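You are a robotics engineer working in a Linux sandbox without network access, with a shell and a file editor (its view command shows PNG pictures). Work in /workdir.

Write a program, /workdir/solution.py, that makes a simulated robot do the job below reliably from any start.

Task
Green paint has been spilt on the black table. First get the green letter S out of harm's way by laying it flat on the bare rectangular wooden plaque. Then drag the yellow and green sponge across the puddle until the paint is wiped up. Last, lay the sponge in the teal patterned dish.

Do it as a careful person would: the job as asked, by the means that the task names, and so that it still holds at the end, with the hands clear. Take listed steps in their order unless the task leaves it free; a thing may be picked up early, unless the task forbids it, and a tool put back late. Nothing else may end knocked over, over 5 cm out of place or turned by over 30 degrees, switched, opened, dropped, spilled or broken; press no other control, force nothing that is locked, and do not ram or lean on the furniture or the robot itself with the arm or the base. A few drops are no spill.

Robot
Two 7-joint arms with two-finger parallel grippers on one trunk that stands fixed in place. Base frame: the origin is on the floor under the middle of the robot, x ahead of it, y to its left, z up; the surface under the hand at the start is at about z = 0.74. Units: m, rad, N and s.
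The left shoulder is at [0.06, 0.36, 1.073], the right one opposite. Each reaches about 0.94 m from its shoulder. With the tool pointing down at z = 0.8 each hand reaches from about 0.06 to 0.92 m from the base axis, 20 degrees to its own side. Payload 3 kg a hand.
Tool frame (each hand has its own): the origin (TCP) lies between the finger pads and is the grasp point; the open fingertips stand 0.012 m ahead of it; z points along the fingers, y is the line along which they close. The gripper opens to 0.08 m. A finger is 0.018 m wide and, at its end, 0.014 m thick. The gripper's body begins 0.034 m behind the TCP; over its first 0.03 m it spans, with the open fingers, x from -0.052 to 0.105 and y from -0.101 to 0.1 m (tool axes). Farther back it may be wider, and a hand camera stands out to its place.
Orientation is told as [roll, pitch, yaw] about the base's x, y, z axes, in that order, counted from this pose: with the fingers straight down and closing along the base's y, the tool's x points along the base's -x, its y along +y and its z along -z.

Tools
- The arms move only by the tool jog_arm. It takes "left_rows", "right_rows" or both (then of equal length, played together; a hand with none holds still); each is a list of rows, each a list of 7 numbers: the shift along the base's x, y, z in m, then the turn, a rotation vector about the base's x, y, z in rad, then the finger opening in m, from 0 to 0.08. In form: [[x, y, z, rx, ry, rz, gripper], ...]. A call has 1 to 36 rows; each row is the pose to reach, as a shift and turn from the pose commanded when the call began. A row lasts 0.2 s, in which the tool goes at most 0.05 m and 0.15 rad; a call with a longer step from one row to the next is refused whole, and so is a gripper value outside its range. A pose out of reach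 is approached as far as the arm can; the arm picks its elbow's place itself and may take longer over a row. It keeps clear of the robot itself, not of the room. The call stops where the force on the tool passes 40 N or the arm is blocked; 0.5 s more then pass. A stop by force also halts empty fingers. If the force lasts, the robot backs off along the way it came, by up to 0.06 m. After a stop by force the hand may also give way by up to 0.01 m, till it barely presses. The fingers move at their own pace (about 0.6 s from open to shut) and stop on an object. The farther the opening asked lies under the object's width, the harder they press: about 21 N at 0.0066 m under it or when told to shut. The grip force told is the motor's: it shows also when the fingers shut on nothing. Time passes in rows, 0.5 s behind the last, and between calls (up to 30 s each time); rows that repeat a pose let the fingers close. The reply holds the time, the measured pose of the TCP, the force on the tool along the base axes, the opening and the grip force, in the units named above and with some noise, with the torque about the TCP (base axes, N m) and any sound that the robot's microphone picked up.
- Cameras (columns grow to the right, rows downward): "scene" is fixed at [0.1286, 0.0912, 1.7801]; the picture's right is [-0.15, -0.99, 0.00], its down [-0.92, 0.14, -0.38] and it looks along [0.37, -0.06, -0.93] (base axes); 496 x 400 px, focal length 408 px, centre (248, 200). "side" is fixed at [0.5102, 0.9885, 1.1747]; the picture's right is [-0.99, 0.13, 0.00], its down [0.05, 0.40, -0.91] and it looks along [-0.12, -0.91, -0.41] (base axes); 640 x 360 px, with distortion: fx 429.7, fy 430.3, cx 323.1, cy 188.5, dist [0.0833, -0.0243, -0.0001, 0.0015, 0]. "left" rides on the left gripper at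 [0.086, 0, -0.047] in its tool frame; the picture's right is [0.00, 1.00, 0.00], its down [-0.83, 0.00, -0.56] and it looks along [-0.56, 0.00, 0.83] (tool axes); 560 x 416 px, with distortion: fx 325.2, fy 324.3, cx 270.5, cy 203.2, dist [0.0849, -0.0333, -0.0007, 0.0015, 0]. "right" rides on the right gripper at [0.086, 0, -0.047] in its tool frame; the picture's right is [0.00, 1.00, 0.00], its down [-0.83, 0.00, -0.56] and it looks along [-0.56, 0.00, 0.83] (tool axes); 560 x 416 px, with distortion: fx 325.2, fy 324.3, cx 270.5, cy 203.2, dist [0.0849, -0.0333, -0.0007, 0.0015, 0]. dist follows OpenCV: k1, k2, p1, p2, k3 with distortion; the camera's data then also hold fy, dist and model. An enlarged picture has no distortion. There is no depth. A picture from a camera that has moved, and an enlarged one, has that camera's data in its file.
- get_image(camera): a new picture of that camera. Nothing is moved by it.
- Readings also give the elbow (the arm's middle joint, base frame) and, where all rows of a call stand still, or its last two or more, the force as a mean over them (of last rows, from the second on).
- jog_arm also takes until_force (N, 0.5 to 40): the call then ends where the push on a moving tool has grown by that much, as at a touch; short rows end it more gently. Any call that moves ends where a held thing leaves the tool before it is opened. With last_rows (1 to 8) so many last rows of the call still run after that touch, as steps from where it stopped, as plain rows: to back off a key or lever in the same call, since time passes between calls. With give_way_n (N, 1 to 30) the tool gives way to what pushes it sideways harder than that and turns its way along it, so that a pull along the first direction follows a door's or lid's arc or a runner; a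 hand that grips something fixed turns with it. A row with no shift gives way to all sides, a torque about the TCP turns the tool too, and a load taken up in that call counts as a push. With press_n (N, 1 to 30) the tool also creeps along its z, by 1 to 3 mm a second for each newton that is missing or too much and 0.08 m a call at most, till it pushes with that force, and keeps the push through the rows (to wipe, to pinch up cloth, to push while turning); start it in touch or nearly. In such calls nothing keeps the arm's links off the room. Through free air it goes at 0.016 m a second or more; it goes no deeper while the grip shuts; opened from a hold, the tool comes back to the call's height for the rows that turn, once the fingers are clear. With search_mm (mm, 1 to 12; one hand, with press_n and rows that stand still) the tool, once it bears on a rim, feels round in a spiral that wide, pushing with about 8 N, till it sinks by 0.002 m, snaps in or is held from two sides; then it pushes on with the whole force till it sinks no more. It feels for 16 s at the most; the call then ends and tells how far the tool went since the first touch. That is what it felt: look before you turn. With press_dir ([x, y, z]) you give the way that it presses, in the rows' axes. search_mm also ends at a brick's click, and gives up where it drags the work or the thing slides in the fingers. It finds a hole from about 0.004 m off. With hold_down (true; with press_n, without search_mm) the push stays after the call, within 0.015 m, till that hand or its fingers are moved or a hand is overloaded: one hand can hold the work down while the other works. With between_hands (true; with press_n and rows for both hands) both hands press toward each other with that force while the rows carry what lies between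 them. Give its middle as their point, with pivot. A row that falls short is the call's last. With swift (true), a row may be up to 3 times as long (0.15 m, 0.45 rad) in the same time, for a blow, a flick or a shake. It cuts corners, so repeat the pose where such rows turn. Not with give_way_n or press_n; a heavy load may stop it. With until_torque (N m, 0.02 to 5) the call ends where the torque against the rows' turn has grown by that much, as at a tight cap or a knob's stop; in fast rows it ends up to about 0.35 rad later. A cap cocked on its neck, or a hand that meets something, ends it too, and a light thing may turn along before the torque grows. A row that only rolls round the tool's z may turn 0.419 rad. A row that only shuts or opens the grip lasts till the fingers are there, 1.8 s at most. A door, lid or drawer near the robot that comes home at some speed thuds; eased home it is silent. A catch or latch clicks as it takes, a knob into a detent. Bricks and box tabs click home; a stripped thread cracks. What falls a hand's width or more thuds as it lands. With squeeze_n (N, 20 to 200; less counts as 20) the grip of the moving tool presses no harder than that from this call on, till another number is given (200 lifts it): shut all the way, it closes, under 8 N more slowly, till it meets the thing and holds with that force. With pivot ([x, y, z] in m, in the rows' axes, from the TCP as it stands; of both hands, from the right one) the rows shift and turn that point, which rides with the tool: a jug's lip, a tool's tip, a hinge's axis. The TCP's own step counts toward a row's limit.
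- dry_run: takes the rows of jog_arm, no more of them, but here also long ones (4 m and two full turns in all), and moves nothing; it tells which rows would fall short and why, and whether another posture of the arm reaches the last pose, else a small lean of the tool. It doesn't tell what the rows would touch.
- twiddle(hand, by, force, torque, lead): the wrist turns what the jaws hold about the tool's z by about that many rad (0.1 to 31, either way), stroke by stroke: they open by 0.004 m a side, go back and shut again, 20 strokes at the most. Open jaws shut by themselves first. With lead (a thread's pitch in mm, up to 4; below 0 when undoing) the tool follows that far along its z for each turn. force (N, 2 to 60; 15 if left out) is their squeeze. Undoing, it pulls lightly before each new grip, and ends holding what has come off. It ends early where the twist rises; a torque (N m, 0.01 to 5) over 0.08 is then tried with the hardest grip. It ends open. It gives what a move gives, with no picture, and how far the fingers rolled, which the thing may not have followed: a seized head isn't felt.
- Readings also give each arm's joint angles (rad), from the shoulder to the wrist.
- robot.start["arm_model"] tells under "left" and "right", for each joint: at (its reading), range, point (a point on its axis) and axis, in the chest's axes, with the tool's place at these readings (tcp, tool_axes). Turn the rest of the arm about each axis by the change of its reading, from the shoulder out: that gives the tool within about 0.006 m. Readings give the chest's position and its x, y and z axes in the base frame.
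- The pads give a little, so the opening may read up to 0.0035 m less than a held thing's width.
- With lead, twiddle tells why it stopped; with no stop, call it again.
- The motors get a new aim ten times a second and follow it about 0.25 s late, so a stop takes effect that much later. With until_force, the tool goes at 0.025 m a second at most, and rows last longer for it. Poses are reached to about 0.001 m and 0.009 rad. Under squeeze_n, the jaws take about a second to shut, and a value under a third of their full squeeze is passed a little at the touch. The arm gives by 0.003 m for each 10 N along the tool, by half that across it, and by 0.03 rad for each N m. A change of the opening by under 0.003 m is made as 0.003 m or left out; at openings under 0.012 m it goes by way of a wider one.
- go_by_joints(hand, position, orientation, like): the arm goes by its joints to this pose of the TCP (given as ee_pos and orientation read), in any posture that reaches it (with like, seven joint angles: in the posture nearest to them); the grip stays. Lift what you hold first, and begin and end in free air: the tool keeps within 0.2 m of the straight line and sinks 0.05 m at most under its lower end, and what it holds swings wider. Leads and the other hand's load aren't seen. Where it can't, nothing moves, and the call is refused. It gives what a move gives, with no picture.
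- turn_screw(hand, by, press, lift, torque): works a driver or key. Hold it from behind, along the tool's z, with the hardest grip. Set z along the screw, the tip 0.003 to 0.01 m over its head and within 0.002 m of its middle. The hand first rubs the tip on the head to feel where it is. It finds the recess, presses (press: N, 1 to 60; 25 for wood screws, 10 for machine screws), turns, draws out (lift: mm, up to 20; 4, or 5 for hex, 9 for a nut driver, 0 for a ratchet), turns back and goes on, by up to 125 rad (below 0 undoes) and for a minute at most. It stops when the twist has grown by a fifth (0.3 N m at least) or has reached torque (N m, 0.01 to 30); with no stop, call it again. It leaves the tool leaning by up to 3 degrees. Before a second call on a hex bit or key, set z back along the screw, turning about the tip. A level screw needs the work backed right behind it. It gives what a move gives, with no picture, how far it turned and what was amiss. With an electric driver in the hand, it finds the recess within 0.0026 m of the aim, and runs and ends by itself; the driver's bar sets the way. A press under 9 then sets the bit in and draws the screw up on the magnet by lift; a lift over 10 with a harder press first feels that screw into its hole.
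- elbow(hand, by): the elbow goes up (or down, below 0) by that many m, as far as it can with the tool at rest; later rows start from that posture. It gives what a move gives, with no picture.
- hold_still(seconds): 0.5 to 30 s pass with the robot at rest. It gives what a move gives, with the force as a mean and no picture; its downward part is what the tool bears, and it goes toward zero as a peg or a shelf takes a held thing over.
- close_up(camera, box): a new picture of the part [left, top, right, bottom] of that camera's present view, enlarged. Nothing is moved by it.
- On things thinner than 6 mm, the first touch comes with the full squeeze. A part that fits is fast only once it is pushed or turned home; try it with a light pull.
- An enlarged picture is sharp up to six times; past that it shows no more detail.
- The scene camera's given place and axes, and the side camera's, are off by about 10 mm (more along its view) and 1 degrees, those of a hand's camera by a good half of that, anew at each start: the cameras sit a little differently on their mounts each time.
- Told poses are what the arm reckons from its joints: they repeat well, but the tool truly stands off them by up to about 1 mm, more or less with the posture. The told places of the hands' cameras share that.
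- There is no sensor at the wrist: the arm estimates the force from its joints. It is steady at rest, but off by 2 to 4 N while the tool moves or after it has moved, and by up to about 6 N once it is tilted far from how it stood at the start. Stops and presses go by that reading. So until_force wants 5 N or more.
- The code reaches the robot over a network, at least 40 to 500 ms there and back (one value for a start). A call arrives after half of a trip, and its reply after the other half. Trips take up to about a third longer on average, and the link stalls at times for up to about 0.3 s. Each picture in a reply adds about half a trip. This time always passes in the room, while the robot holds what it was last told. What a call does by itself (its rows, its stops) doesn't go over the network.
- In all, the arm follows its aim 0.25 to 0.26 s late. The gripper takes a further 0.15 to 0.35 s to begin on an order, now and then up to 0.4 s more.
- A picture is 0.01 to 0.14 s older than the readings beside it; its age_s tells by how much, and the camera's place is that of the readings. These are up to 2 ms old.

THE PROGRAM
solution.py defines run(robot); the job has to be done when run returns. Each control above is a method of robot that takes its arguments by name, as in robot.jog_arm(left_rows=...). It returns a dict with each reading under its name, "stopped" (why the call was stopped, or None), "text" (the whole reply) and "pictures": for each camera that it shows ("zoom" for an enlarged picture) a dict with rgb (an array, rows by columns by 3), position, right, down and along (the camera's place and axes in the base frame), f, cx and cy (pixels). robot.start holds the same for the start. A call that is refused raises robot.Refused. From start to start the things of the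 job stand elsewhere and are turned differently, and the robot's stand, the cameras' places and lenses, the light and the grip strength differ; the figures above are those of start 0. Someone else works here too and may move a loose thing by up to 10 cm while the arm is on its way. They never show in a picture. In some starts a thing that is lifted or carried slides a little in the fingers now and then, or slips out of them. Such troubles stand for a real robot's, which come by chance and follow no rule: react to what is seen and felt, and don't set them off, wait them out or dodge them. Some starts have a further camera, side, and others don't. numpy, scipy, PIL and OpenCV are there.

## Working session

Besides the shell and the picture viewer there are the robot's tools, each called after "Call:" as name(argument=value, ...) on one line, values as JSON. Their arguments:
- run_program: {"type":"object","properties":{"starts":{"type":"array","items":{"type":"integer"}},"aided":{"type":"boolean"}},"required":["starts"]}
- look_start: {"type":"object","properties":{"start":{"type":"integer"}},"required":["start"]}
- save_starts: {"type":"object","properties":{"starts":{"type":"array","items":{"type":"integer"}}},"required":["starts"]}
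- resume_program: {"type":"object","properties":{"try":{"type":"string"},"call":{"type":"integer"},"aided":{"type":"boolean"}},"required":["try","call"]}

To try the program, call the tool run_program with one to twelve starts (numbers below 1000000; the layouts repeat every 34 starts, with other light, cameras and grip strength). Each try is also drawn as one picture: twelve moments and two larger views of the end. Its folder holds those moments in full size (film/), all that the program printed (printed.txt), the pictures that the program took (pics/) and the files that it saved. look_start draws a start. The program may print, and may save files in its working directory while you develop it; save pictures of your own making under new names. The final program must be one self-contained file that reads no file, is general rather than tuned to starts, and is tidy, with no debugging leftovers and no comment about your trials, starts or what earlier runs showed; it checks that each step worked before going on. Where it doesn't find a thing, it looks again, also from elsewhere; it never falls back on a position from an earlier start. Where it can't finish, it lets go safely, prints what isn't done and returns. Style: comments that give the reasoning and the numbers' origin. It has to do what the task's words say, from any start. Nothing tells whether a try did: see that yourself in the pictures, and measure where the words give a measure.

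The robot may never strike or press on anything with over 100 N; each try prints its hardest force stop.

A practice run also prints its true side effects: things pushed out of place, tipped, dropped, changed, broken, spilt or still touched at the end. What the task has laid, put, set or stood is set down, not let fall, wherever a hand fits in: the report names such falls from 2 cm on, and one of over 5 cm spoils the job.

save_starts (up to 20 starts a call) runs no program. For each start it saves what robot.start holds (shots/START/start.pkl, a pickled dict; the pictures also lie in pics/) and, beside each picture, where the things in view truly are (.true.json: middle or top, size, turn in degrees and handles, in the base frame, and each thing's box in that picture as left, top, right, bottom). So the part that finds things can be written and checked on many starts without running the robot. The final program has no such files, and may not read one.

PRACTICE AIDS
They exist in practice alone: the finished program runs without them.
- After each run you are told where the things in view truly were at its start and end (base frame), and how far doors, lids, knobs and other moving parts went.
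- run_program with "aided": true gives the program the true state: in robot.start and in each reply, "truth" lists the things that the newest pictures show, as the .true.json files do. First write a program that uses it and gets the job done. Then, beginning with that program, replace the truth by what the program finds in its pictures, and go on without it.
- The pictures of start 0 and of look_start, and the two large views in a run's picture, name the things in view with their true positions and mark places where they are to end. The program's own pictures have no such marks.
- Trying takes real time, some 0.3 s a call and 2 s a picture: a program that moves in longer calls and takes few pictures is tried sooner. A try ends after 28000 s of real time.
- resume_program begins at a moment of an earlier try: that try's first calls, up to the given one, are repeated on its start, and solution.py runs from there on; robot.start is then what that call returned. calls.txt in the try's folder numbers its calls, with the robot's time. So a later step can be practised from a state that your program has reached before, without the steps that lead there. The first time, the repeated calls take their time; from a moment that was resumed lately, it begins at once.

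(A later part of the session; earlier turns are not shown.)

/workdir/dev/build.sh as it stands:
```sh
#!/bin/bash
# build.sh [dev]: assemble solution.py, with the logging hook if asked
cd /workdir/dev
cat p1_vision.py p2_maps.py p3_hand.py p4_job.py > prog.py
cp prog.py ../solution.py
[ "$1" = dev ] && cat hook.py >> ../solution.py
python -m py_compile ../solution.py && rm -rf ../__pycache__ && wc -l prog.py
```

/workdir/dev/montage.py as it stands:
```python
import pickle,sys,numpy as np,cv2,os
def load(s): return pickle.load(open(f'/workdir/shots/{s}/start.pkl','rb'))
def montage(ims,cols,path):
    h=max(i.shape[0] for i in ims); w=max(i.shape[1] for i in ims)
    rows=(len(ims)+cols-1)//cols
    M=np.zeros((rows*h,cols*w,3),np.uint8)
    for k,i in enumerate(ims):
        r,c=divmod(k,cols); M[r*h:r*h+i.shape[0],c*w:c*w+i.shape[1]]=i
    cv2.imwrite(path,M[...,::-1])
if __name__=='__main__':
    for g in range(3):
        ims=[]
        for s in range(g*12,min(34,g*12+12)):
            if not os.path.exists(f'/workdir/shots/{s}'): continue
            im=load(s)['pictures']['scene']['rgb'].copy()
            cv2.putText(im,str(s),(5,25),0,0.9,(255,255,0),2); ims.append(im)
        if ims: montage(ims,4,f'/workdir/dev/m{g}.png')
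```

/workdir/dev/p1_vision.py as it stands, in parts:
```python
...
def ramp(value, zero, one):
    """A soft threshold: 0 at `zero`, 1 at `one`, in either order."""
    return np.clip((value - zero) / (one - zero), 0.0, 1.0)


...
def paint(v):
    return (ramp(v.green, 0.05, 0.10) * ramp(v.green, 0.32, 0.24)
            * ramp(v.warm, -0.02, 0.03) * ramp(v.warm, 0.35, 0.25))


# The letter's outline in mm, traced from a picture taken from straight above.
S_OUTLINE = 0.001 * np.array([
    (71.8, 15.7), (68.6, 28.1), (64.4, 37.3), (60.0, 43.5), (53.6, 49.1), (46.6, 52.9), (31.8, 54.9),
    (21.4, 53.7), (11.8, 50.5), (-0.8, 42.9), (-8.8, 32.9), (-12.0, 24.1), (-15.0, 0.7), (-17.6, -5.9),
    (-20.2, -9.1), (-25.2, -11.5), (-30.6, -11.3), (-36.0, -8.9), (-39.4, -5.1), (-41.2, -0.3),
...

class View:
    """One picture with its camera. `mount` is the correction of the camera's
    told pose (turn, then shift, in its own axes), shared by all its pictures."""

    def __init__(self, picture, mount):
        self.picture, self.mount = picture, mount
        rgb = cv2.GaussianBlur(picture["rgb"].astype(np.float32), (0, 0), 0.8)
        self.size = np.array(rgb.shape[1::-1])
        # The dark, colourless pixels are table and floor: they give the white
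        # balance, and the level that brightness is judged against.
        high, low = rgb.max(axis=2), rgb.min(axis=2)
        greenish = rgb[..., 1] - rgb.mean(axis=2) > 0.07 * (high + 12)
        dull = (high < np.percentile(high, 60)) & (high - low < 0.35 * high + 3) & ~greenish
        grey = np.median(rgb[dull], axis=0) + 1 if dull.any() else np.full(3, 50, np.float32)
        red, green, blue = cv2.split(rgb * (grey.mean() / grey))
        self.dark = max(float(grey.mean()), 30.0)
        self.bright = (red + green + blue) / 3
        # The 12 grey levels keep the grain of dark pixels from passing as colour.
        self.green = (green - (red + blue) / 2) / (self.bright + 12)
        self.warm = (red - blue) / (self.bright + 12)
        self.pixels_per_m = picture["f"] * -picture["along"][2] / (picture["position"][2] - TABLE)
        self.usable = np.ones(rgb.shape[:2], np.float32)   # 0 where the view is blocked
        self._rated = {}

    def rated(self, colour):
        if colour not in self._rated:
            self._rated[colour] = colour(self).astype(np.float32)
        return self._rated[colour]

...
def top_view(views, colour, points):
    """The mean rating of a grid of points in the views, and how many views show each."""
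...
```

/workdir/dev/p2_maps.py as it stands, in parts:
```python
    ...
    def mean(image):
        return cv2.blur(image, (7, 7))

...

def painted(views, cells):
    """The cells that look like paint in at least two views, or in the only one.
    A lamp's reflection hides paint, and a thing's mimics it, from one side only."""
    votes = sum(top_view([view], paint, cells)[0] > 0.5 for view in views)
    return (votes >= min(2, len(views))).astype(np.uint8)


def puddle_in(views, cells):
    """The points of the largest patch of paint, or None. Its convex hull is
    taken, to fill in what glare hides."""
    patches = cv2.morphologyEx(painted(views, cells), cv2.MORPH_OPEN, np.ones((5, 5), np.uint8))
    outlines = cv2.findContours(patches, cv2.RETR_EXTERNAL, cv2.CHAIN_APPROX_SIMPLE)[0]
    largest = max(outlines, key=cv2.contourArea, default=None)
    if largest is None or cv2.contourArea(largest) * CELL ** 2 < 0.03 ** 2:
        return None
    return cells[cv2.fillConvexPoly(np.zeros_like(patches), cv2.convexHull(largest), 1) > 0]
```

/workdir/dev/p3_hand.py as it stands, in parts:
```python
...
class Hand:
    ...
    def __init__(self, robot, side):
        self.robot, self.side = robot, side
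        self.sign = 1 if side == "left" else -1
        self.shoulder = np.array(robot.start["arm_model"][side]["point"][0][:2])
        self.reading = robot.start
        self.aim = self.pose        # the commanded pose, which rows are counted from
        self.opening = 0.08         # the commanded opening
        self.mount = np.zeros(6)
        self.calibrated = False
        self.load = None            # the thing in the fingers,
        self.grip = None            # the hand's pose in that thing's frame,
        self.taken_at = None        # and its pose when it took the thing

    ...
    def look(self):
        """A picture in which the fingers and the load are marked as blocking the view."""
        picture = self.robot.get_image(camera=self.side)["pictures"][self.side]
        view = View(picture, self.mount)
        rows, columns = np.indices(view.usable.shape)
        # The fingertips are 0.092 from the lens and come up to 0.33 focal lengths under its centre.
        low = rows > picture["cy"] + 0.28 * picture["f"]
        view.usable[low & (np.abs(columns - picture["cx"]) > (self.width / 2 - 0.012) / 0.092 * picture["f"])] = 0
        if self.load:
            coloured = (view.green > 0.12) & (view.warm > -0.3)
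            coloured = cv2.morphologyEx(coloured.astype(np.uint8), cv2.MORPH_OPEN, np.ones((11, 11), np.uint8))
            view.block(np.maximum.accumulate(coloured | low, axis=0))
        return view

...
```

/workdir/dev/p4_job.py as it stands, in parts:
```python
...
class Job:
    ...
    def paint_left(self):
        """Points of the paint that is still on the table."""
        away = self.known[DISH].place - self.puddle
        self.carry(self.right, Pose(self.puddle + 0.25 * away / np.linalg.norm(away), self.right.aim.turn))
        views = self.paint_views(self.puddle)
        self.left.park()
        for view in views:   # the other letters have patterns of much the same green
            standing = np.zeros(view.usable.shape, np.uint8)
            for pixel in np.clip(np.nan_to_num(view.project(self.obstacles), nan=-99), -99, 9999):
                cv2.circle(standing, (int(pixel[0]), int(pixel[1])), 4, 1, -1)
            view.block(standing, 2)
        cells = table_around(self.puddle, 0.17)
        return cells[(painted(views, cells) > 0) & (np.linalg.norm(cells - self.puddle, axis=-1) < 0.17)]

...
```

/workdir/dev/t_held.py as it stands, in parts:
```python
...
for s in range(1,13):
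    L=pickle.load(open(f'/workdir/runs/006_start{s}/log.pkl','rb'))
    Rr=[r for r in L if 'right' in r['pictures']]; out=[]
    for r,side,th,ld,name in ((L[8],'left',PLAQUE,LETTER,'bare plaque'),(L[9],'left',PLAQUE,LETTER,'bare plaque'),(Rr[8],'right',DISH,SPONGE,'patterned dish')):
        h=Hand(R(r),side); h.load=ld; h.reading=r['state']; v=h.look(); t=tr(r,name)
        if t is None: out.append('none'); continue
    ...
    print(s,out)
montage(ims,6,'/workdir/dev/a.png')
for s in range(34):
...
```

```bash
cd /workdir/dev; python - <<'E'
import re
p=open('p1_vision.py').read()
p=p.replace('''            * ramp(v.warm, -0.02, 0.03) * ramp(v.warm, 0.35, 0.25))
''','''            * ramp(v.warm, -0.02, 0.03) * ramp(v.warm, 0.35, 0.25))


def deep_paint(v):
    """Paint as it stands in the puddle; a thin film of it is as dull as the crate."""
    return v.rated(paint) * ramp(v.green, 0.10, 0.14) * ramp(v.warm, 0.02, 0.06)
''')
old=p[p.index('class View:'):p.index('        red, green, blue = cv2.split')]
new='''def table_grey(picture):
    """The colour of the dark, dull pixels, which are table and floor. It gives
    the white balance, and the level that brightness is judged against."""
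    rgb = cv2.GaussianBlur(picture["rgb"].astype(np.float32), (0, 0), 0.8)
    high, low = rgb.max(axis=2), rgb.min(axis=2)
    greenish = rgb[..., 1] - rgb.mean(axis=2) > 0.07 * (high + 12)
    dull = (high < np.percentile(high, 60)) & (high - low < 0.35 * high + 3) & ~greenish
    return np.median(rgb[dull], axis=0) + 1 if dull.any() else np.full(3, 50, np.float32)


class View:
    """One picture with its camera. `mount` is the correction of the camera's
    told pose (turn, then shift, in its own axes), shared by all its pictures."""

    def __init__(self, picture, mount, grey=None):
        self.picture, self.mount = picture, mount
        rgb = cv2.GaussianBlur(picture["rgb"].astype(np.float32), (0, 0), 0.8)
        grey = table_grey(picture) if grey is None else grey
'''
p=p.replace(old,new)
open('p1_vision.py','w').write(p)

p=open('p2_maps.py').read()
p=p.replace('def painted(views, cells):','def painted(views, cells, colour):').replace('top_view([view], paint, cells)','top_view([view], colour, cells)').replace('painted(views, cells), cv2','painted(views, cells, deep_paint), cv2')
open('p2_maps.py','w').write(p)

p=open('p3_hand.py').read()
p=p.replace('''        self.calibrated = False
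''','''        self.calibrated = False
        self.greys = []             # the table's grey in the pictures so far
''')
p=p.replace('''        view = View(picture, self.mount)
''','''        if not self.load:
            self.greys.append(table_grey(picture))
        # Past a load too little of the table shows to judge the light by.
        view = View(picture, self.mount, np.median(self.greys, axis=0) if self.load else self.greys[-1])
''')
open('p3_hand.py','w').write(p)
p=open('p4_job.py').read()
p=p.replace('painted(views, cells) > 0','painted(views, cells, paint) > 0')
open('p4_job.py','w').write(p)
p=open('t_held.py').read()
p=p.replace("h.load=ld;","h.load=ld; h.greys=[table_grey(q['pictures'][side]) for q in L if side in q['pictures']][:4];")
open('t_held.py','w').write(p)
E
./build.sh dev; python t_held.py
```

```text
1066 prog.py
1 ['s0.55 e0.34', 's0.78 e0.26', 's0.17 e0.05']
2 ['s0.47 e0.31', 's0.79 e0.24', 's0.22 e0.04']
3 ['s0.90 e0.26', 's1.00 e0.11', 's0.54 e0.10']
4 ['s0.78 e0.26', 's0.84 e0.19', 's0.50 e0.09']
5 ['s0.79 e0.27', 's0.77 e0.29', 's0.50 e0.12']
6 ['s0.85 e0.29', 's0.87 e0.19', 's0.69 e0.13']
7 ['s0.74 e0.19', 's0.90 e0.19', 's0.79 e0.16']
8 ['s0.80 e0.25', 's0.92 e0.24', 's0.25 e0.05']
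9 ['s0.86 e0.22', 's1.00 e0.15', 's1.00 e0.24']
10 ['s0.90 e0.19', 's1.00 e0.14', 's0.30 e0.06']
11 ['s0.61 e0.21', 's0.88 e0.20', 's0.47 e0.10']
12 ['s0.87 e0.19', 's0.87 e0.09', 's0.50 e0.12']
([-0.046, -0.111], 2454) ([-0.029, -0.131], 2516) ([-0.046, -0.152], 1343) ([-0.053, -0.105], 2595) ([-0.034, -0.127], 2403) ([-0.033, -0.129], 2470) ([-0.055, -0.124], 2444) ([-0.044, -0.12], 2496) ([-0.043, -0.135], 2591) ([-0.044, -0.116], 2586) ([-0.04, -0.129], 2486) ([-0.033, -0.144], 2513) ([-0.046, -0.143], 2404) ([-0.025, -0.128], 2256) ([-0.035, -0.136], 2469) ([-0.066, -0.141], 2214) ([-0.015, -0.133], 2376) ([-0.047, -0.13], 2547) ([-0.04, -0.13], 2468) ([-0.045, -0.129], 2534) ([-0.025, -0.154], 1247) ([-0.027, -0.145], 2419) ([-0.029, -0.138], 1967) ([-0.048, -0.114], 2481) ([-0.024, -0.143], 2643) ([-0.051, -0.14], 2521) ([-0.035, -0.15], 2295) ([-0.041, -0.121], 2492) ([0.001, -0.153], 1799) ([-0.036, -0.124], 2496) ([-0.029, -0.126], 1751) ([-0.051, -0.124], 2524) ([-0.012, -0.141], 2552) ([-0.013, -0.124], 2173) 
```

Call:
run_program(starts=[0,3], aided=true)

```text
start 0: the program crashed; ended at 315 s after 164 calls; force stops 0; side effects: sponge is still touched; picture: runs/009_start0/film.png
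truly, at the start (base frame, m): daisy letter middle [0.688, 0.074, 0.758], turned -90.0 degrees; bare plaque middle [0.458, 0.456, 0.749], turned 49.0 degrees; sponge middle [0.438, -0.03, 0.756]; patterned dish top [0.472, -0.286, 0.745], turned -56.0 degrees; flowered mug middle [0.761, -0.095, 0.791], turned -154.0 degrees; mosaic letter middle [0.668, 0.372, 0.755], turned -90.0 degrees; filler crumb middle [0.519, 0.252, 0.741], turned -90.0 degrees; stencilled serif letter middle [0.563, 0.206, 0.755], turned -90.0 degrees; filler crumb middle [0.662, -0.032, 0.741], turned -39.0 degrees; stencilled tee letter middle [0.665, 0.499, 0.755], turned -90.0 degrees; tub lid middle [0.754, 0.21, 0.789], turned -144.0 degrees; patterned dish middle [0.472, -0.286, 0.75], turned -56.0 degrees; filler tub middle [0.754, 0.21, 0.765], turned -144.0 degrees; painted crate middle [0.93, -0.339, 0.829], turned -150.0 degrees; filler crumb middle [0.586, 0.589, 0.741], turned 14.0 degrees; jar lid middle [0.917, 0.384, 0.819], turned -155.0 degrees
truly, at the end (base frame, m): daisy letter middle [0.459, 0.457, 0.776], turned -38.0 degrees; bare plaque middle [0.458, 0.456, 0.749], turned 49.0 degrees; sponge middle [0.484, 0.084, 0.783]; patterned dish top [0.472, -0.286, 0.745], turned -56.0 degrees; stencilled serif letter middle [0.563, 0.206, 0.755], turned -90.0 degrees; filler crumb middle [0.519, 0.252, 0.741], turned -90.0 degrees; tub lid middle [0.754, 0.21, 0.789], turned -144.0 degrees; filler tub middle [0.754, 0.21, 0.765], turned -144.0 degrees; flowered mug middle [0.761, -0.095, 0.791], turned -154.0 degrees; mosaic letter middle [0.668, 0.372, 0.755], turned -90.0 degrees; patterned dish middle [0.472, -0.286, 0.75], turned -56.0 degrees; stencilled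 tee letter middle [0.665, 0.499, 0.755], turned -90.0 degrees; jar lid middle [0.878, 0.132, 0.805], turned -97.0 degrees; mint paint jar middle [0.878, 0.132, 0.775], turned -97.0 degrees
truly, parts that move: phone cover turns from 0 (shut) to 175 (open) degrees: -0 at the start, -0 to -0 on the way, -0 at the end
e has moved
Traceback (most recent call last):
numpy._core._exceptions._UFuncOutputCastingError: Cannot cast ufunc 'multiply' output from dtype('float64') to dtype('bool') with casting rule 'same_kind'

During handling of the above exception, another exception occurred:

Traceback (most recent call last):
  File "solution.py", line 1130, in run
    _run(_Spy(robot))
    ~~~~^^^^^^^^^^^^^
  File "solution.py", line 1064, in run
    undone = [failure for failure, step in steps if not job.persist(step, 8)]
                                                        ~~~~~~~~~~~^^^^^^^^^
  File "solution.py", line 1042, in persist
    if step():
       ~~~~^^
  File "solution.py", line 997, in paint_wiped
    plan = self.plan_stroke(self.to_wipe)
  File "solution.py", line 1095, in g
    _p("  ", name, *map(_fmt, a), "->", _fmt(r)); return r
                                        ~~~~^^^
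  File "solution.py", line 1082, in _fmt
    if isinstance(x, (tuple, list)): return "[" + ", ".join(map(_fmt, x)) + "]" if len(x) < 5 else "list%d" % len(x)
                                                  ~~~~~~~~~^^^^^^^^^^^^^^
  File "solution.py", line 1081, in _fmt
    if isinstance(x, np.ndarray): return str(np.round(x, 4)) if x.size < 7 else "arr%s" % (x.shape,)
                                             ~~~~~~~~^^^^^^
numpy._core._exceptions._UFuncOutputCastingError: Cannot cast ufunc 'multiply' output from dtype('float64') to dtype('bool') with casting rule 'same_kind'

start 3: the program crashed; ended at 313 s after 125 calls; force stops 0; side effects: sponge is still touched; picture: runs/009_start3/film.png
truly, at the start (base frame, m): daisy letter middle [0.638, 0.024, 0.758], turned -90.0 degrees; bare plaque middle [0.405, 0.422, 0.749], turned 179.0 degrees; sponge middle [0.372, -0.119, 0.756]; patterned dish top [0.4, -0.325, 0.745], turned 102.0 degrees; tub lid middle [0.704, 0.16, 0.789], turned -144.0 degrees; mosaic letter middle [0.618, 0.322, 0.755], turned -90.0 degrees; filler tub middle [0.704, 0.16, 0.765], turned -144.0 degrees; stencilled serif letter middle [0.513, 0.156, 0.755], turned -90.0 degrees; flowered mug middle [0.711, -0.145, 0.791], turned -154.0 degrees; stencilled tee letter middle [0.615, 0.449, 0.755], turned -90.0 degrees; jar lid middle [0.867, 0.334, 0.819], turned -155.0 degrees; filler crumb middle [0.612, -0.082, 0.741], turned -39.0 degrees; jar lid middle [0.828, 0.082, 0.805], turned -97.0 degrees; sage paint jar middle [0.867, 0.334, 0.782], turned -155.0 degrees; mint paint jar middle [0.828, 0.082, 0.775], turned -97.0 degrees; patterned dish middle [0.4, -0.325, 0.75], turned 102.0 degrees
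truly, at the end (base frame, m): daisy letter middle [0.407, 0.424, 0.776], turned -90.0 degrees; bare plaque middle [0.405, 0.422, 0.749], turned 179.0 degrees; sponge middle [0.455, 0.051, 0.785]; patterned dish top [0.4, -0.325, 0.745], turned 102.0 degrees; stencilled serif letter middle [0.513, 0.156, 0.755], turned -90.0 degrees; filler crumb middle [0.469, 0.202, 0.741], turned -90.0 degrees; tub lid middle [0.704, 0.16, 0.789], turned -144.0 degrees; filler tub middle [0.704, 0.16, 0.765], turned -144.0 degrees; mosaic letter middle [0.618, 0.322, 0.755], turned -90.0 degrees; flowered mug middle [0.711, -0.145, 0.791], turned -154.0 degrees; jar lid middle [0.828, 0.082, 0.805], turned -97.0 degrees; mint paint jar middle [0.828, 0.082, 0.775], turned -97.0 degrees; stencilled tee letter middle [0.615, 0.449, 0.755], turned -90.0 degrees; patterned dish middle [0.4, -0.325, 0.75], turned 102.0 degrees
truly, parts that move: phone cover turns from 0 (shut) to 175 (open) degrees: -0 at the start, -0 to -0 on the way, -0 at the end
e has moved
Traceback (most recent call last):
numpy._core._exceptions._UFuncOutputCastingError: Cannot cast ufunc 'multiply' output from dtype('float64') to dtype('bool') with casting rule 'same_kind'

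During handling of the above exception, another exception occurred:

Traceback (most recent call last):
  File "solution.py", line 1130, in run
    _run(_Spy(robot))
    ~~~~^^^^^^^^^^^^^
  File "solution.py", line 1064, in run
    undone = [failure for failure, step in steps if not job.persist(step, 8)]
                                                        ~~~~~~~~~~~^^^^^^^^^
  File "solution.py", line 1042, in persist
    if step():
       ~~~~^^
  File "solution.py", line 997, in paint_wiped
    plan = self.plan_stroke(self.to_wipe)
  File "solution.py", line 1095, in g
    _p("  ", name, *map(_fmt, a), "->", _fmt(r)); return r
                                        ~~~~^^^
  File "solution.py", line 1082, in _fmt
    if isinstance(x, (tuple, list)): return "[" + ", ".join(map(_fmt, x)) + "]" if len(x) < 5 else "list%d" % len(x)
                                                  ~~~~~~~~~^^^^^^^^^^^^^^
  File "solution.py", line 1081, in _fmt
    if isinstance(x, np.ndarray): return str(np.round(x, 4)) if x.size < 7 else "arr%s" % (x.shape,)
                                             ~~~~~~~~^^^^^^
numpy._core._exceptions._UFuncOutputCastingError: Cannot cast ufunc 'multiply' output from dtype('float64') to dtype('bool') with casting rule 'same_kind'
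```

```bash
cd /workdir/dev; sed -i 's/return str(np.round(x, 4)) if x.size < 7/return str(np.round(x * 1.0, 4)) if x.size < 7/' hook.py; cd ../runs/009_start0; cat printed.txt | head; cut -c1-170 dev_log.txt
```

```text
the letter S has moved
the plaque has moved
the plaque has moved
the plaque has moved
Traceback (most recent call last):
numpy._core._exceptions._UFuncOutputCastingError: Cannot cast ufunc 'multiply' output from dtype('float64') to dtype('bool') with casting rule 'same_kind'

During handling of the above exception, another exception occurred:
1 t2.6 left 10  [0.4493, 0.6006, 1.0504] [0.0, 0.0, 0.0] F [0.7, -1.5, 0.0] 0.0802 0.2 
2 t6.1 right 14  [0.4497, -0.5996, 1.0499] [0.0, 0.0, 0.002] F [1.3, -0.1, 0.5] 0.0802 0.1 
3 picture scene
      TRUTH daisy letter [0.688, 0.074, 0.758] -90.0 0
      TRUTH bare plaque [0.458, 0.456, 0.749] 49.0 0
      TRUTH sponge [0.438, -0.03, 0.756] None None
      TRUTH patterned dish [0.472, -0.286, 0.75] -56.0 0
4 t10.7 left 16  [0.6124, 0.0893, 0.9999] [0.005, 0.003, -0.007] F [-0.2, 0.7, 3.0] 0.0802 0.2 
5 picture left
6 t14.5 left 13  [0.6595, 0.1033, 0.9501] [-0.002, 0.004, -0.939] F [0.2, -0.4, 0.9] 0.0802 0.0 
7 picture left
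8 t18.3 left 14  [0.687, 0.0901, 0.9005] [0.005, -0.003, -1.829] F [0.3, 0.9, 1.2] 0.0802 0.1 
9 picture left
   measure . left letter S [0.6845 0.089  0.74  ] -> Fit(P(0.6895 0.0738 0.7400 y-0.1 t0.0) s0.82 e2.36)
10 t26.1 left 31  [0.4059, 0.4453, 0.9801] [-0.002, 0.0, 0.473] F [1.7, 1.3, 0.6] 0.0802 0.0 
11 picture left
12 t30.9 left 19  [0.4394, 0.4849, 0.9308] [-0.004, 0.0, -0.962] F [1.4, -0.5, 2.6] 0.0802 0.0 
13 picture left
   measure . left plaque [0.4603 0.4732 0.74  ] -> Fit(P(0.4587 0.4563 0.7400 y48.4 t0.0) s0.83 e1.66)
   roomiest . left [P(0.6865 0.0738 0.7620 y-104.1 t0.0), P(0.6865 0.0738 0.7620 y75.9 t0.0)] [0.0006, 0.0025] -> P(0.6865 0.0738 0.7620 y-104.1 t0.0)
14 t35.6 left 17  [0.6862, 0.074, 0.8218] [-0.002, 0.0, -1.815] F [-0.2, 2.1, 1.0] 0.0361 0.0 
15 picture left
      TRUTH daisy letter [0.607, 0.046, 0.758] -91.0 0
   still_there letter S False Fit(P(0.6979 0.0721 0.7400 y1.3 t0.0) s0.05 e0.04)
   pick . left letter S RAISED the letter S has moved
16 t36.9 left 2  [0.6866, 0.0742, 0.8399] [0.0, 0.0, -1.815] F [0.8, 0.4, -0.6] 0.0361 0.0 
17 t39.0 left 3  [0.6865, 0.0742, 0.8398] [-0.002, 0.0, -1.815] F [0.7, 0.4, -0.5] 0.0798 0.0 
18 t44.4 left 24  [0.6302, 0.0873, 0.9802] [0.0, -0.004, -0.227] F [1.0, 2.2, -0.1] 0.0798 0.0 
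19 picture left
      TRUTH daisy letter [0.602, 0.044, 0.758] -91.0 0
20 t49.6 left 20  [0.6084, 0.0781, 0.93] [0.002, 0.002, -1.726] F [-0.3, 0.0, 1.0] 0.0798 0.0 
21 picture left
   measure . left letter S [0.6895 0.0738 0.74  ] -> Fit(P(0.6027 0.0439 0.7400 y-1.3 t0.0) s0.83 e1.49)
22 t57.1 left 28  [0.4033, 0.4307, 0.9804] [0.004, -0.002, 0.437] F [0.0, 0.7, 2.6] 0.0798 0.1 
23 picture left
24 t62.1 left 19  [0.4392, 0.4837, 0.9301] [0.005, 0.002, -0.963] F [0.4, 1.0, 0.9] 0.0798 0.1 
25 picture left
   measure . left plaque [0.4587 0.4563 0.74  ] -> Fit(P(0.4590 0.4561 0.7400 y48.5 t0.0) s0.79 e1.57)
   roomiest . left [P(0.5997 0.0440 0.7620 y-105.3 t0.0), P(0.5997 0.0440 0.7620 y74.7 t0.0)] [0.0005, 0.0026] -> P(0.5997 0.0440 0.7620 y-105.3 t0.0)
26 t66.8 left 17  [0.6, 0.0439, 0.8216] [0.002, 0.002, -1.838] F [-1.6, 1.7, 1.0] 0.035 0.1 
27 picture left
   still_there letter S True Fit(P(0.6023 0.0432 0.7400 y-1.3 t0.0) s0.91 e0.69)
28 t67.9 left 1  [0.6004, 0.0445, 0.7962] [0.002, 0.002, -1.838] F [0.1, 2.9, 0.5] 0.035 0.0 
29 picture left
   still_there letter S True Fit(P(0.6023 0.0436 0.7400 y-1.3 t0.0) s0.75 e0.45)
30 t71.2 left 12 {'until_force': 8} [0.5996, 0.0442, 0.7617] [0.002, 0.002, -1.838] F [1.4, 0.3, 1.3] 0.035 0.1 
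   feel left P(0.5997 0.0440 0.7620 y-105.3 t0.0) 8 -> 0.0004
31 t72.9 left 3  [0.5999, 0.0441, 0.762] [0.002, 0.002, -1.84] F [0.6, 0.2, 1.7] 0.0281 21.1 
32 t74.5 left 5  [0.5996, 0.0448, 0.8297] [0.0, 0.002, -1.838] F [2.4, 0.8, -2.3] 0.0277 21.0 
   pick . left letter S -> None
   roomiest . left [P(0.4570 0.4538 0.7800 y-55.5 t0.0), P(0.4610 0.4583 0.7800 y124.5 t0.0)] [0.0002, 0.0014] -> P(0.4570 0.4538 0.7800 y-55.5 t0.0)
33 t79.0 left 19  [0.4742, 0.4292, 0.83] [-0.002, 0.0, -0.967] F [-0.3, 0.7, 0.2] 0.0277 21.1 
34 picture left
      TRUTH daisy letter [0.475, 0.432, 0.826] -38.0 0
   still_there plaque False Fit(P(0.4617 0.4545 0.7400 y46.7 t0.0) s0.40 e0.07)
35 t85.1 left 26  [0.4569, 0.4539, 0.8501] [0.002, -0.002, -2.948] F [0.3, 1.5, 0.6] 0.0277 21.5 
36 picture left
      TRUTH daisy letter [0.459, 0.452, 0.846] -152.0 0
37 t87.6 left 8  [0.4568, 0.4543, 0.8504] [0.0, -0.003, -2.48] F [-0.5, -0.3, -1.5] 0.0277 21.4 
38 picture left
      TRUTH daisy letter [0.46, 0.453, 0.846] -125.0 0
39 t90.0 left 8  [0.4567, 0.4544, 0.8505] [0.0, -0.002, -1.996] F [0.1, -0.6, -1.5] 0.0277 20.9 
40 picture left
      TRUTH daisy letter [0.46, 0.455, 0.846] -97.0 0
41 t92.5 left 8  [0.4568, 0.4539, 0.8498] [-0.003, -0.004, -1.517] F [0.3, 1.0, -1.1] 0.0277 21.3 
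42 picture left
      TRUTH daisy letter [0.459, 0.456, 0.845] -70.0 0
43 t94.9 left 8  [0.457, 0.4543, 0.85] [-0.002, 0.0, -1.033] F [0.6, 0.5, -0.9] 0.0277 21.1 
44 picture left
      TRUTH daisy letter [0.458, 0.457, 0.846] -42.0 0
45 t97.4 left 8  [0.4569, 0.4543, 0.8505] [-0.004, 0.0, -0.555] F [-0.9, 0.8, -0.9] 0.0277 21.1 
46 picture left
      TRUTH daisy letter [0.457, 0.457, 0.846] -14.0 0
47 t99.8 left 8  [0.4571, 0.4543, 0.85] [-0.004, -0.002, -0.08] F [0.2, 0.7, -1.0] 0.0277 21.1 
48 picture left
      TRUTH daisy letter [0.456, 0.457, 0.846] 13.0 0
49 t102.3 left 8  [0.4573, 0.454, 0.8499] [0.0, -0.002, 0.405] F [-0.9, 1.1, -0.2] 0.0277 21.0 
50 picture left
      TRUTH daisy letter [0.455, 0.455, 0.846] 40.0 0
51 t104.7 left 8  [0.4569, 0.4537, 0.8505] [0.0, -0.003, 0.88] F [0.3, 1.7, -2.5] 0.0277 21.2 
52 picture left
      TRUTH daisy letter [0.454, 0.454, 0.846] 68.0 0
53 t107.2 left 8  [0.4571, 0.4547, 0.8501] [-0.002, 0.002, 1.363] F [-0.8, -0.3, -1.0] 0.0277 21.2 
54 picture left
      TRUTH daisy letter [0.454, 0.453, 0.846] 95.0 0
55 t109.6 left 8  [0.4572, 0.4545, 0.8503] [-0.002, 0.0, 1.841] F [-0.3, 1.2, -0.6] 0.0277 21.3 
56 picture left
      TRUTH daisy letter [0.455, 0.452, 0.846] 123.0 0
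   lay . left plaque RAISED the plaque has moved
   roomiest . left [P(0.4578 0.4544 0.7800 y-55.6 t0.0), P(0.4618 0.4589 0.7800 y124.4 t0.0)] [0.0002, 0.0014] -> P(0.4578 0.4544 0.7800 y-55.6 t0.0)
57 t118.5 left 36  [0.4748, 0.4299, 0.8302] [0.0, 0.0, -0.965] F [0.2, 1.4, -1.1] 0.0277 21.2 
58 picture left
      TRUTH daisy letter [0.476, 0.433, 0.826] -38.0 0
   still_there plaque False Fit(P(0.4614 0.4560 0.7400 y47.6 t0.0) s0.35 e0.06)
59 t124.6 left 26  [0.4582, 0.4546, 0.8498] [0.002, -0.002, -2.946] F [0.6, -1.4, 0.2] 0.0277 20.5 
60 picture left
      TRUTH daisy letter [0.46, 0.452, 0.846] -152.0 0
61 t127.0 left 8  [0.4581, 0.4548, 0.8495] [0.0, -0.005, -2.476] F [0.1, 0.9, -0.6] 0.0277 20.6 
62 picture left
      TRUTH daisy letter [0.461, 0.454, 0.846] -125.0 0
63 t129.6 left 8  [0.458, 0.4545, 0.8499] [0.0, -0.004, -1.991] F [-0.2, 1.4, -1.2] 0.0277 20.8 
64 picture left
      TRUTH daisy letter [0.461, 0.455, 0.846] -97.0 0
65 t132.2 left 8  [0.4577, 0.4546, 0.8496] [-0.004, 0.002, -1.512] F [1.6, 0.0, -1.5] 0.0277 21.4 
66 picture left
      TRUTH daisy letter [0.46, 0.456, 0.845] -69.0 0
67 t134.7 left 8  [0.4576, 0.455, 0.8505] [0.0, 0.0, -1.033] F [0.2, -0.7, -2.8] 0.0277 20.9 
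68 picture left
      TRUTH daisy letter [0.459, 0.457, 0.846] -42.0 0
69 t137.1 left 8  [0.4575, 0.4547, 0.8502] [0.0, 0.0, -0.556] F [-0.9, 1.2, 0.5] 0.0277 21.0 
70 picture left
      TRUTH daisy letter [0.457, 0.457, 0.846] -15.0 0
71 t139.6 left 8  [0.4576, 0.4548, 0.8505] [0.0, -0.002, -0.077] F [-1.2, 0.6, -1.6] 0.0277 20.8 
72 picture left
      TRUTH daisy letter [0.456, 0.457, 0.846] 13.0 0
73 t142.0 left 8  [0.4576, 0.4546, 0.8503] [0.0, -0.002, 0.403] F [-0.2, 1.7, -3.5] 0.0277 20.9 
74 picture left
      TRUTH daisy letter [0.455, 0.456, 0.846] 40.0 0
75 t144.5 left 8  [0.4576, 0.4548, 0.8504] [0.0, -0.003, 0.885] F [0.4, 0.6, -1.0] 0.0277 21.5 
76 picture left
      TRUTH daisy letter [0.455, 0.455, 0.846] 68.0 0
77 t147.0 left 8  [0.4577, 0.4544, 0.8496] [-0.002, -0.001, 1.368] F [-0.9, 0.3, -0.3] 0.0277 21.0 
78 picture left
      TRUTH daisy letter [0.455, 0.453, 0.845] 96.0 0
79 t149.5 left 8  [0.4578, 0.4546, 0.8505] [0.0, 0.004, 1.843] F [-0.1, 0.7, -1.0] 0.0277 21.1 
80 picture left
      TRUTH daisy letter [0.456, 0.452, 0.846] 123.0 0
   lay . left plaque RAISED the plaque has moved
   roomiest . left [P(0.4579 0.4544 0.7800 y-55.6 t0.0), P(0.4618 0.4589 0.7800 y124.4 t0.0)] [0.0002, 0.0014] -> P(0.4579 0.4544 0.7800 y-55.6 t0.0)
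81 t158.3 left 36  [0.4752, 0.4296, 0.8298] [-0.002, 0.0, -0.967] F [-1.8, 0.7, -0.9] 0.0277 21.1 
82 picture left
      TRUTH daisy letter [0.476, 0.432, 0.826] -38.0 0
   still_there plaque False Fit(P(0.4600 0.4583 0.7400 y49.6 t0.0) s0.30 e0.06)
83 t164.4 left 26  [0.4577, 0.4548, 0.8504] [0.002, -0.002, -2.949] F [1.8, 0.5, -1.4] 0.0277 21.0 
84 picture left
      TRUTH daisy letter [0.46, 0.453, 0.846] -152.0 0
85 t166.8 left 8  [0.4582, 0.4546, 0.8499] [0.0, -0.005, -2.473] F [-0.1, 0.8, -0.5] 0.0277 21.3 
86 picture left
      TRUTH daisy letter [0.461, 0.454, 0.846] -124.0 0
87 t169.3 left 8  [0.4583, 0.4548, 0.8504] [0.002, -0.002, -1.993] F [-1.1, 0.1, -2.3] 0.0274 20.4 
88 picture left
      TRUTH daisy letter [0.461, 0.455, 0.846] -97.0 0
89 t171.8 left 8  [0.4582, 0.4547, 0.8503] [0.0, -0.004, -1.518] F [-0.3, 2.7, -1.2] 0.0274 21.1 
90 picture left
      TRUTH daisy letter [0.46, 0.456, 0.846] -70.0 0
91 t174.2 left 8  [0.458, 0.4551, 0.8497] [-0.002, 0.0, -1.037] F [-1.8, 0.7, 0.3] 0.0274 20.6 
92 picture left
      TRUTH daisy letter [0.459, 0.457, 0.846] -42.0 0
93 t176.8 left 8  [0.4579, 0.4547, 0.8497] [-0.002, -0.002, -0.557] F [1.5, -0.2, -1.6] 0.0274 20.6 
94 picture left
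      TRUTH daisy letter [0.458, 0.457, 0.846] -15.0 0
95 t179.2 left 8  [0.4579, 0.4549, 0.8496] [-0.001, -0.002, -0.078] F [0.2, 2.0, -0.4] 0.0274 20.9 
96 picture left
      TRUTH daisy letter [0.456, 0.457, 0.846] 13.0 0
97 t181.7 left 8  [0.4579, 0.4551, 0.8496] [-0.002, -0.003, 0.405] F [1.0, 1.9, -1.1] 0.0274 21.5 
98 picture left
      TRUTH daisy letter [0.455, 0.456, 0.845] 40.0 0
99 t184.1 left 8  [0.4578, 0.4548, 0.8506] [0.0, -0.002, 0.882] F [-0.9, 1.6, -0.4] 0.0274 21.0 
100 picture left
      TRUTH daisy letter [0.455, 0.455, 0.846] 68.0 0
101 t186.5 left 8  [0.4577, 0.4543, 0.8502] [0.0, -0.004, 1.363] F [0.0, 0.6, -0.5] 0.0274 21.5 
102 picture left
      TRUTH daisy letter [0.455, 0.453, 0.846] 95.0 0
103 t189.0 left 8  [0.4577, 0.4545, 0.8505] [0.0, -0.004, 1.843] F [0.0, 1.2, -1.1] 0.0274 20.9 
104 picture left
      TRUTH daisy letter [0.456, 0.452, 0.846] 123.0 0
   lay . left plaque RAISED the plaque has moved
   roomiest . left [P(0.4580 0.4545 0.7800 y-55.6 t0.0), P(0.4620 0.4590 0.7800 y124.4 t0.0)] [0.0002, 0.0014] -> P(0.4580 0.4545 0.7800 y-55.6 t0.0)
105 t197.7 left 36  [0.4751, 0.4306, 0.8302] [0.002, 0.0, -0.97] F [-0.8, 0.3, 0.4] 0.0274 21.2 
106 picture left
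      TRUTH daisy letter [0.476, 0.433, 0.826] -38.0 0
   still_there plaque True Fit(P(0.4606 0.4561 0.7400 y47.9 t0.0) s0.41 e0.06)
107 t199.4 left 4  [0.4581, 0.4546, 0.83] [0.002, 0.002, -0.969] F [0.0, 0.7, -0.5] 0.0274 20.7 
108 t201.7 left 8 {'until_force': 6} [0.4585, 0.4548, 0.8086] [0.002, 0.002, -0.969] F [-1.6, 1.2, 0.7] 0.0274 20.7 
   feel left P(0.4580 0.4545 0.8080 y-55.6 t0.0) -> 0.0008
109 picture left
      TRUTH daisy letter [0.459, 0.457, 0.804] -38.0 0
   still_there plaque True Fit(P(0.4577 0.4526 0.7400 y48.3 t0.0) s0.84 e0.15)
110 t204.9 left 14 {'until_force': 6} [0.4582, 0.4542, 0.78] [0.002, 0.002, -0.969] F [-0.2, 0.5, 2.8] 0.0274 20.4 stopped in row 12 (left hand): the force on the tool ch
   feel left P(0.4580 0.4545 0.7680 y-55.6 t0.0) -> 0.0120
   touch_down . left P(0.4580 0.4545 0.7800 y-55.6 t0.0) -> None
111 t206.3 left 3  [0.4583, 0.4543, 0.78] [0.002, 0.002, -0.969] F [0.4, 1.6, 3.1] 0.0327 0.1 
112 t208.0 left 5  [0.4574, 0.4546, 0.8149] [0.002, 0.002, -0.969] F [2.5, 2.6, 1.0] 0.0327 0.1 
113 t209.8 left 3  [0.4575, 0.4545, 0.8151] [0.002, 0.002, -0.969] F [2.1, 2.4, 0.8] 0.0802 0.0 
114 t211.1 left 3  [0.4577, 0.4544, 0.8549] [0.002, 0.002, -0.969] F [0.7, 1.1, -0.3] 0.0802 0.1 
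   release left -> None
   lay . left plaque -> None
115 t215.9 left 21  [0.4044, 0.4312, 0.9798] [-0.003, -0.003, 0.435] F [0.0, 0.6, 0.9] 0.0802 0.0 
116 picture left
      TRUTH daisy letter [0.459, 0.457, 0.776] -38.0 0
117 t220.8 left 19  [0.4456, 0.4845, 0.9307] [-0.002, -0.002, -0.967] F [-1.1, 1.9, 0.9] 0.0802 0.0 
118 picture left
   measure . left letter S [0.4602 0.4565 0.758 ] -> Fit(P(0.4602 0.4569 0.7580 y51.5 t0.0) s0.91 e1.71)
119 t226.4 left 19  [0.4047, 0.4319, 0.9796] [-0.004, -0.005, 0.436] F [0.9, 0.7, 0.9] 0.0802 0.1 
120 picture left
121 t231.2 left 19  [0.4397, 0.485, 0.9303] [-0.003, -0.005, -0.962] F [0.5, 0.5, 3.2] 0.0802 0.0 
122 picture left
   measure . left plaque [0.46   0.4567 0.74  ] -> Fit(P(0.4594 0.4560 0.7400 y48.3 t0.0) s0.76 e0.60)
123 t235.2 left 14  [0.4493, 0.6004, 1.0499] [-0.005, -0.005, -0.004] F [0.2, 0.9, 1.3] 0.0802 0.0 
124 t239.0 left 16  [0.4406, 0.0815, 1.0099] [0.0, 0.002, 0.172] F [-0.3, 0.9, 0.3] 0.0802 0.1 
125 picture left
126 t242.3 left 12  [0.4547, 0.1403, 1.0101] [-0.002, 0.0, -0.627] F [-0.6, 1.6, 0.4] 0.0802 0.1 
127 picture left
128 t245.6 left 12  [0.506, 0.1713, 1.0097] [-0.003, -0.003, -1.426] F [-1.2, 2.3, -0.3] 0.0802 0.1 
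129 picture left
130 t249.2 left 13  [0.4493, 0.1311, 1.0601] [0.002, -0.005, -0.538] F [-0.9, 1.2, 0.4] 0.0802 0.1 
131 picture left
132 t250.9 left 4  [0.4228, 0.2042, 1.0597] [0.0, -0.005, -0.54] F [-0.5, 1.2, 1.6] 0.0802 0.0 
133 picture left
134 t252.8 left 5  [0.3719, 0.1183, 1.0603] [0.0, -0.005, -0.536] F [0.6, 1.4, 2.0] 0.0802 0.2 
135 picture left
136 t258.7 left 15  [0.4493, 0.6003, 1.0495] [-0.002, -0.002, 0.0] F [-0.1, -0.5, 1.6] 0.0802 0.1 
   find_puddle . -> None
137 t262.0 right 12  [0.329, -0.2422, 1.1204] [-0.002, 0.002, -0.169] F [-0.5, 1.5, 0.8] 0.0802 0.0 
138 picture right
139 t265.6 right 13  [0.3777, -0.3553, 1.0699] [-0.002, -0.002, 0.681] F [0.2, 1.3, 1.0] 0.0802 0.0 
140 picture right
141 t269.2 right 13  [0.4662, -0.3762, 1.0201] [0.001, 0.0, 1.564] F [-1.0, 1.0, 0.0] 0.0802 0.1 
142 picture right
   measure . right dish [ 0.4649 -0.2655  0.74  ] -> Fit(P(0.4732 -0.2859 0.7400 y124.1 t0.0) s0.94 e2.81)
143 t274.3 right 19  [0.5031, -0.2806, 1.1697] [-0.004, -0.002, 0.18] F [-0.4, 0.4, 0.6] 0.0802 0.1 
144 picture right
145 t275.9 right 4  [0.4352, -0.2419, 1.1707] [-0.004, -0.003, 0.18] F [0.5, -1.1, 0.4] 0.0802 0.0 
146 picture right
147 t277.8 right 5  [0.4522, -0.3402, 1.1701] [-0.002, -0.002, 0.18] F [-0.8, 2.1, 1.1] 0.0802 0.0 
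148 picture right
149 t282.5 right 11  [0.3825, -0.0445, 0.9798] [0.002, 0.003, 0.548] F [-0.4, -0.1, 0.6] 0.0802 0.1 
150 picture right
151 t287.3 right 19  [0.4508, -0.0603, 0.9302] [0.002, 0.0, 1.918] F [-1.3, 0.8, 1.8] 0.0802 0.0 
152 picture right
   measure . right sponge [ 0.4348 -0.0134  0.74  ] -> Fit(P(0.4393 -0.0298 0.7400 y101.0 t0.0) s0.92 e1.84)
   roomiest . right [P(0.4393 -0.0298 0.7660 y101.0 t0.0), P(0.4393 -0.0298 0.7660 y-79.0 t0.0)] [0.0003, 0.0029] -> P(0.4393 -0.0298 0.7660 y101.0 t0.0)
153 t290.2 right 7  [0.4391, -0.0288, 0.8265] [-0.002, 0.002, 1.763] F [-0.4, 0.7, 1.6] 0.076 0.0 
154 picture right
   still_there sponge True Fit(P(0.4383 -0.0293 0.7400 y100.8 t0.0) s0.96 e0.96)
155 t291.3 right 1  [0.4398, -0.029, 0.7993] [0.0, 0.002, 1.765] F [0.1, 0.2, 2.7] 0.076 0.1 
156 picture right
   still_there sponge True Fit(P(0.4384 -0.0287 0.7400 y100.7 t0.0) s0.94 e0.94)
157 t294.4 right 11 {'until_force': 8} [0.4396, -0.0293, 0.7662] [-0.002, 0.002, 1.765] F [-0.6, 0.4, 2.3] 0.076 0.0 
   feel right P(0.4393 -0.0298 0.7660 y101.0 t0.0) 8 -> 0.0006
158 t296.6 right 3  [0.4398, -0.029, 0.7666] [-0.002, 0.0, 1.765] F [-1.0, 0.3, 3.8] 0.0395 6.7 
159 t297.9 right 3  [0.4391, -0.0295, 0.7998] [-0.002, 0.002, 1.765] F [0.2, 0.8, 0.0] 0.0395 6.1 
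   pick . right sponge -> None
   plan_stroke . arr(778, 3) -> [P(0.4446 0.0745 0.7660 y105.0 t0.0), P(0.5912 0.1138 0.7660 y105.0 t0.0), arr(778,)]
160 t300.0 right 7  [0.4442, 0.0747, 0.8002] [-0.002, 0.002, 1.832] F [0.6, 1.1, 2.3] 0.0395 5.5 
161 t303.8 right 16 {'until_force': 6} [0.4457, 0.0758, 0.7648] [-0.002, 0.002, 1.832] F [0.3, -1.0, 4.5] 0.0403 7.8 stopped in row 16 (right hand): the force on the tool
   feel right P(0.4446 0.0745 0.7540 y105.0 t0.0) -> 0.0109
   touch_down . right P(0.4446 0.0745 0.7660 y105.0 t0.0) -> None
162 t309.6 right 26 {'press_n': 6} [0.5895, 0.1135, 0.7621] [0.0, 0.002, 1.831] F [-3.5, -0.1, 5.8] 0.0403 7.3 
163 t314.0 right 19 {'press_n': 6} [0.4858, 0.0852, 0.7627] [-0.005, -0.006, 1.836] F [4.1, 1.7, 6.6] 0.0403 7.3 
164 t315.3 right 3  [0.4836, 0.0844, 0.7961] [0.002, -0.003, 1.838] F [1.6, 0.6, 0.0] 0.0395 6.6 
mounts [ 4.5 15.   5.4  0.9  4.6  0.4] [ 0.4 -2.1  6.5  2.8  9.8 -4.2] cpu 18.338383056
```

```bash
cd /workdir/dev; ls ../runs/009_start0/pics | head -80 | tr '\n' ' '; cat > show.py <<'E'
import sys,glob
sys.path.insert(0,'/workdir/dev')
from montage import *
# show.py RUN cols n1 n2 ... (picture file numbers)
ims=[]
d='/workdir/runs/'+sys.argv[1]
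for n in sys.argv[3:]:
    for f in sorted(glob.glob(d+'/pics/%03d_*.png'%int(n))):
        im=cv2.imread(f)[...,::-1].copy(); cv2.putText(im,f.split('/')[-1][:-4],(5,20),0,0.6,(255,255,0),2); ims.append(im)
montage(ims,int(sys.argv[2]),'/workdir/dev/a.png')
E
python show.py 009_start0 3 34 109 106 125 127 129
```

```text
000_left.json 000_left.png 000_right.json 000_right.png 000_scene.json 000_scene.png 000_side.json 000_side.png 004_scene.json 004_scene.png 006_left.json 006_left.png 009_left.json 009_left.png 011_left.json 011_left.png 014_left.json 014_left.png 016_left.json 016_left.png 019_left.json 019_left.png 024_left.json 024_left.png 027_left.json 027_left.png 030_left.json 030_left.png 032_left.json 032_left.png 035_left.json 035_left.png 038_left.json 038_left.png 044_left.json 044_left.png 047_left.json 047_left.png 049_left.json 049_left.png 051_left.json 051_left.png 054_left.json 054_left.png 056_left.json 056_left.png 059_left.json 059_left.png 061_left.json 061_left.png 063_left.json 063_left.png 066_left.json 066_left.png 068_left.json 068_left.png 070_left.json 070_left.png 073_left.json 073_left.png 075_left.json 075_left.png 078_left.json 078_left.png 080_left.json 080_left.png 082_left.json 082_left.png 085_left.json 085_left.png 087_left.json 087_left.png 089_left.json 089_left.png 092_left.json 092_left.png 094_left.json 094_left.png 096_left.json 096_left.png 
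```

View /workdir/dev/a.png

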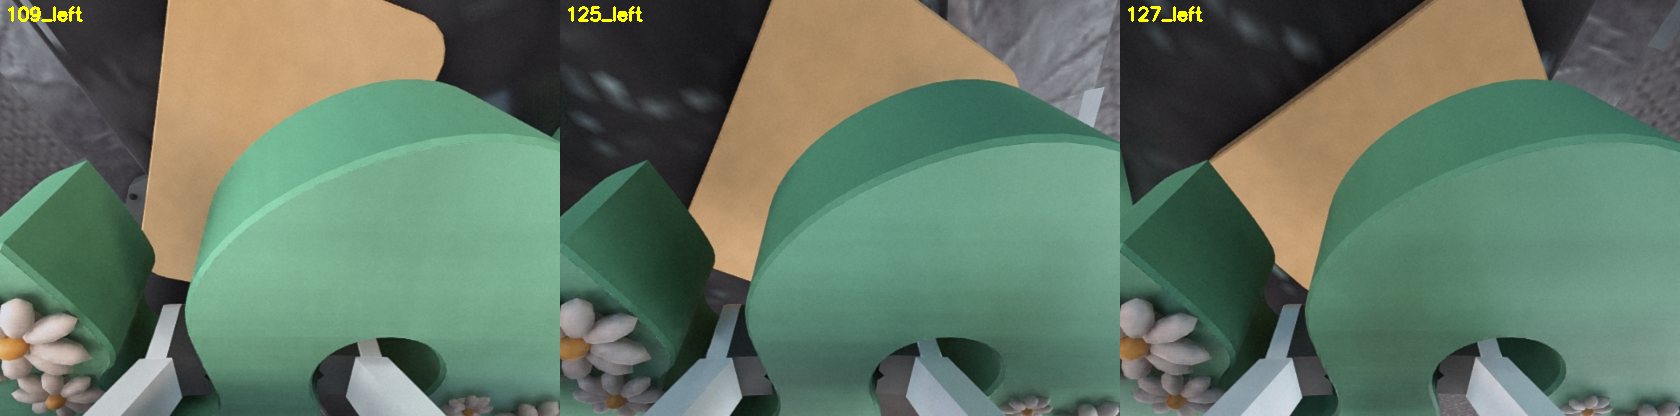

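```bash
cd /workdir/runs/009_start0; head -20 calls.txt | cut -c1-200; cat pics/006_left.json; ls pics/*.png | wc -l; grep -c picture dev_log.txt
```

```text
1 2.6 s jog_arm
2 6.1 s jog_arm
3 6.2 s get_image
4 10.7 s jog_arm
5 10.8 s get_image
6 14.5 s jog_arm
7 14.6 s get_image
8 18.3 s jog_arm
9 18.5 s get_image
10 26.1 s jog_arm
11 26.2 s get_image
12 30.9 s jog_arm
13 31.0 s get_image
14 35.6 s jog_arm
15 35.8 s get_image
16 36.9 s jog_arm
17 39.0 s jog_arm
18 44.4 s jog_arm
19 44.5 s get_image
20 49.6 s jog_arm
{"position": [0.5268, 0.0894, 1.0472], "right": [0.0058, 1.0, 0.0028], "down": [0.8276, -0.0064, 0.5613], "along": [0.5613, -0.0009, -0.8276], "f": 325.2, "cx": 270.5, "cy": 203.2, "fy": 324.3, "dist": [0.0849, -0.0333, -0.0007, 0.0015, 0], "model": "radial", "age_s": 0.116}75
71
```

```bash
cd /workdir/dev; cat > runlib.py <<'E'
import sys,glob,json,pickle,re
sys.path.insert(0,'/workdir/dev')
import numpy as np, cv2
from montage import montage
def pics(run):
    """call number -> picture dict"""
    d='/workdir/runs/'+run
    calls=[int(l.split()[0]) for l in open(d+'/calls.txt') if 'get_image' in l or 'close_up' in l]
    fs=sorted(f for f in glob.glob(d+'/pics/*.png') if not f.split('/')[-1].startswith('000'))
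    out={}
    for n,f in zip(calls[-len(fs):],fs):
        p=json.load(open(f[:-4]+'.json')); p={k:(np.array(v) if isinstance(v,list) else v) for k,v in p.items()}
        p['rgb']=cv2.imread(f)[...,::-1].copy(); p['cam']=f[:-4].split('_')[-1]; out[n]=p
    return out
def state(run): return pickle.load(open('/workdir/runs/'+run+'/state.pkl','rb'))
def label(im,t):
    im=im.copy(); cv2.putText(im,str(t),(5,20),0,0.6,(255,255,0),2); return im
if __name__=='__main__':
    P=pics(sys.argv[1]); montage([label(P[int(n)]['rgb'],n) for n in sys.argv[3:]],int(sys.argv[2]),'/workdir/dev/a.png')
E
python runlib.py 009_start0 3 34 109 106 125 127 129
```

```text
(no output)
```

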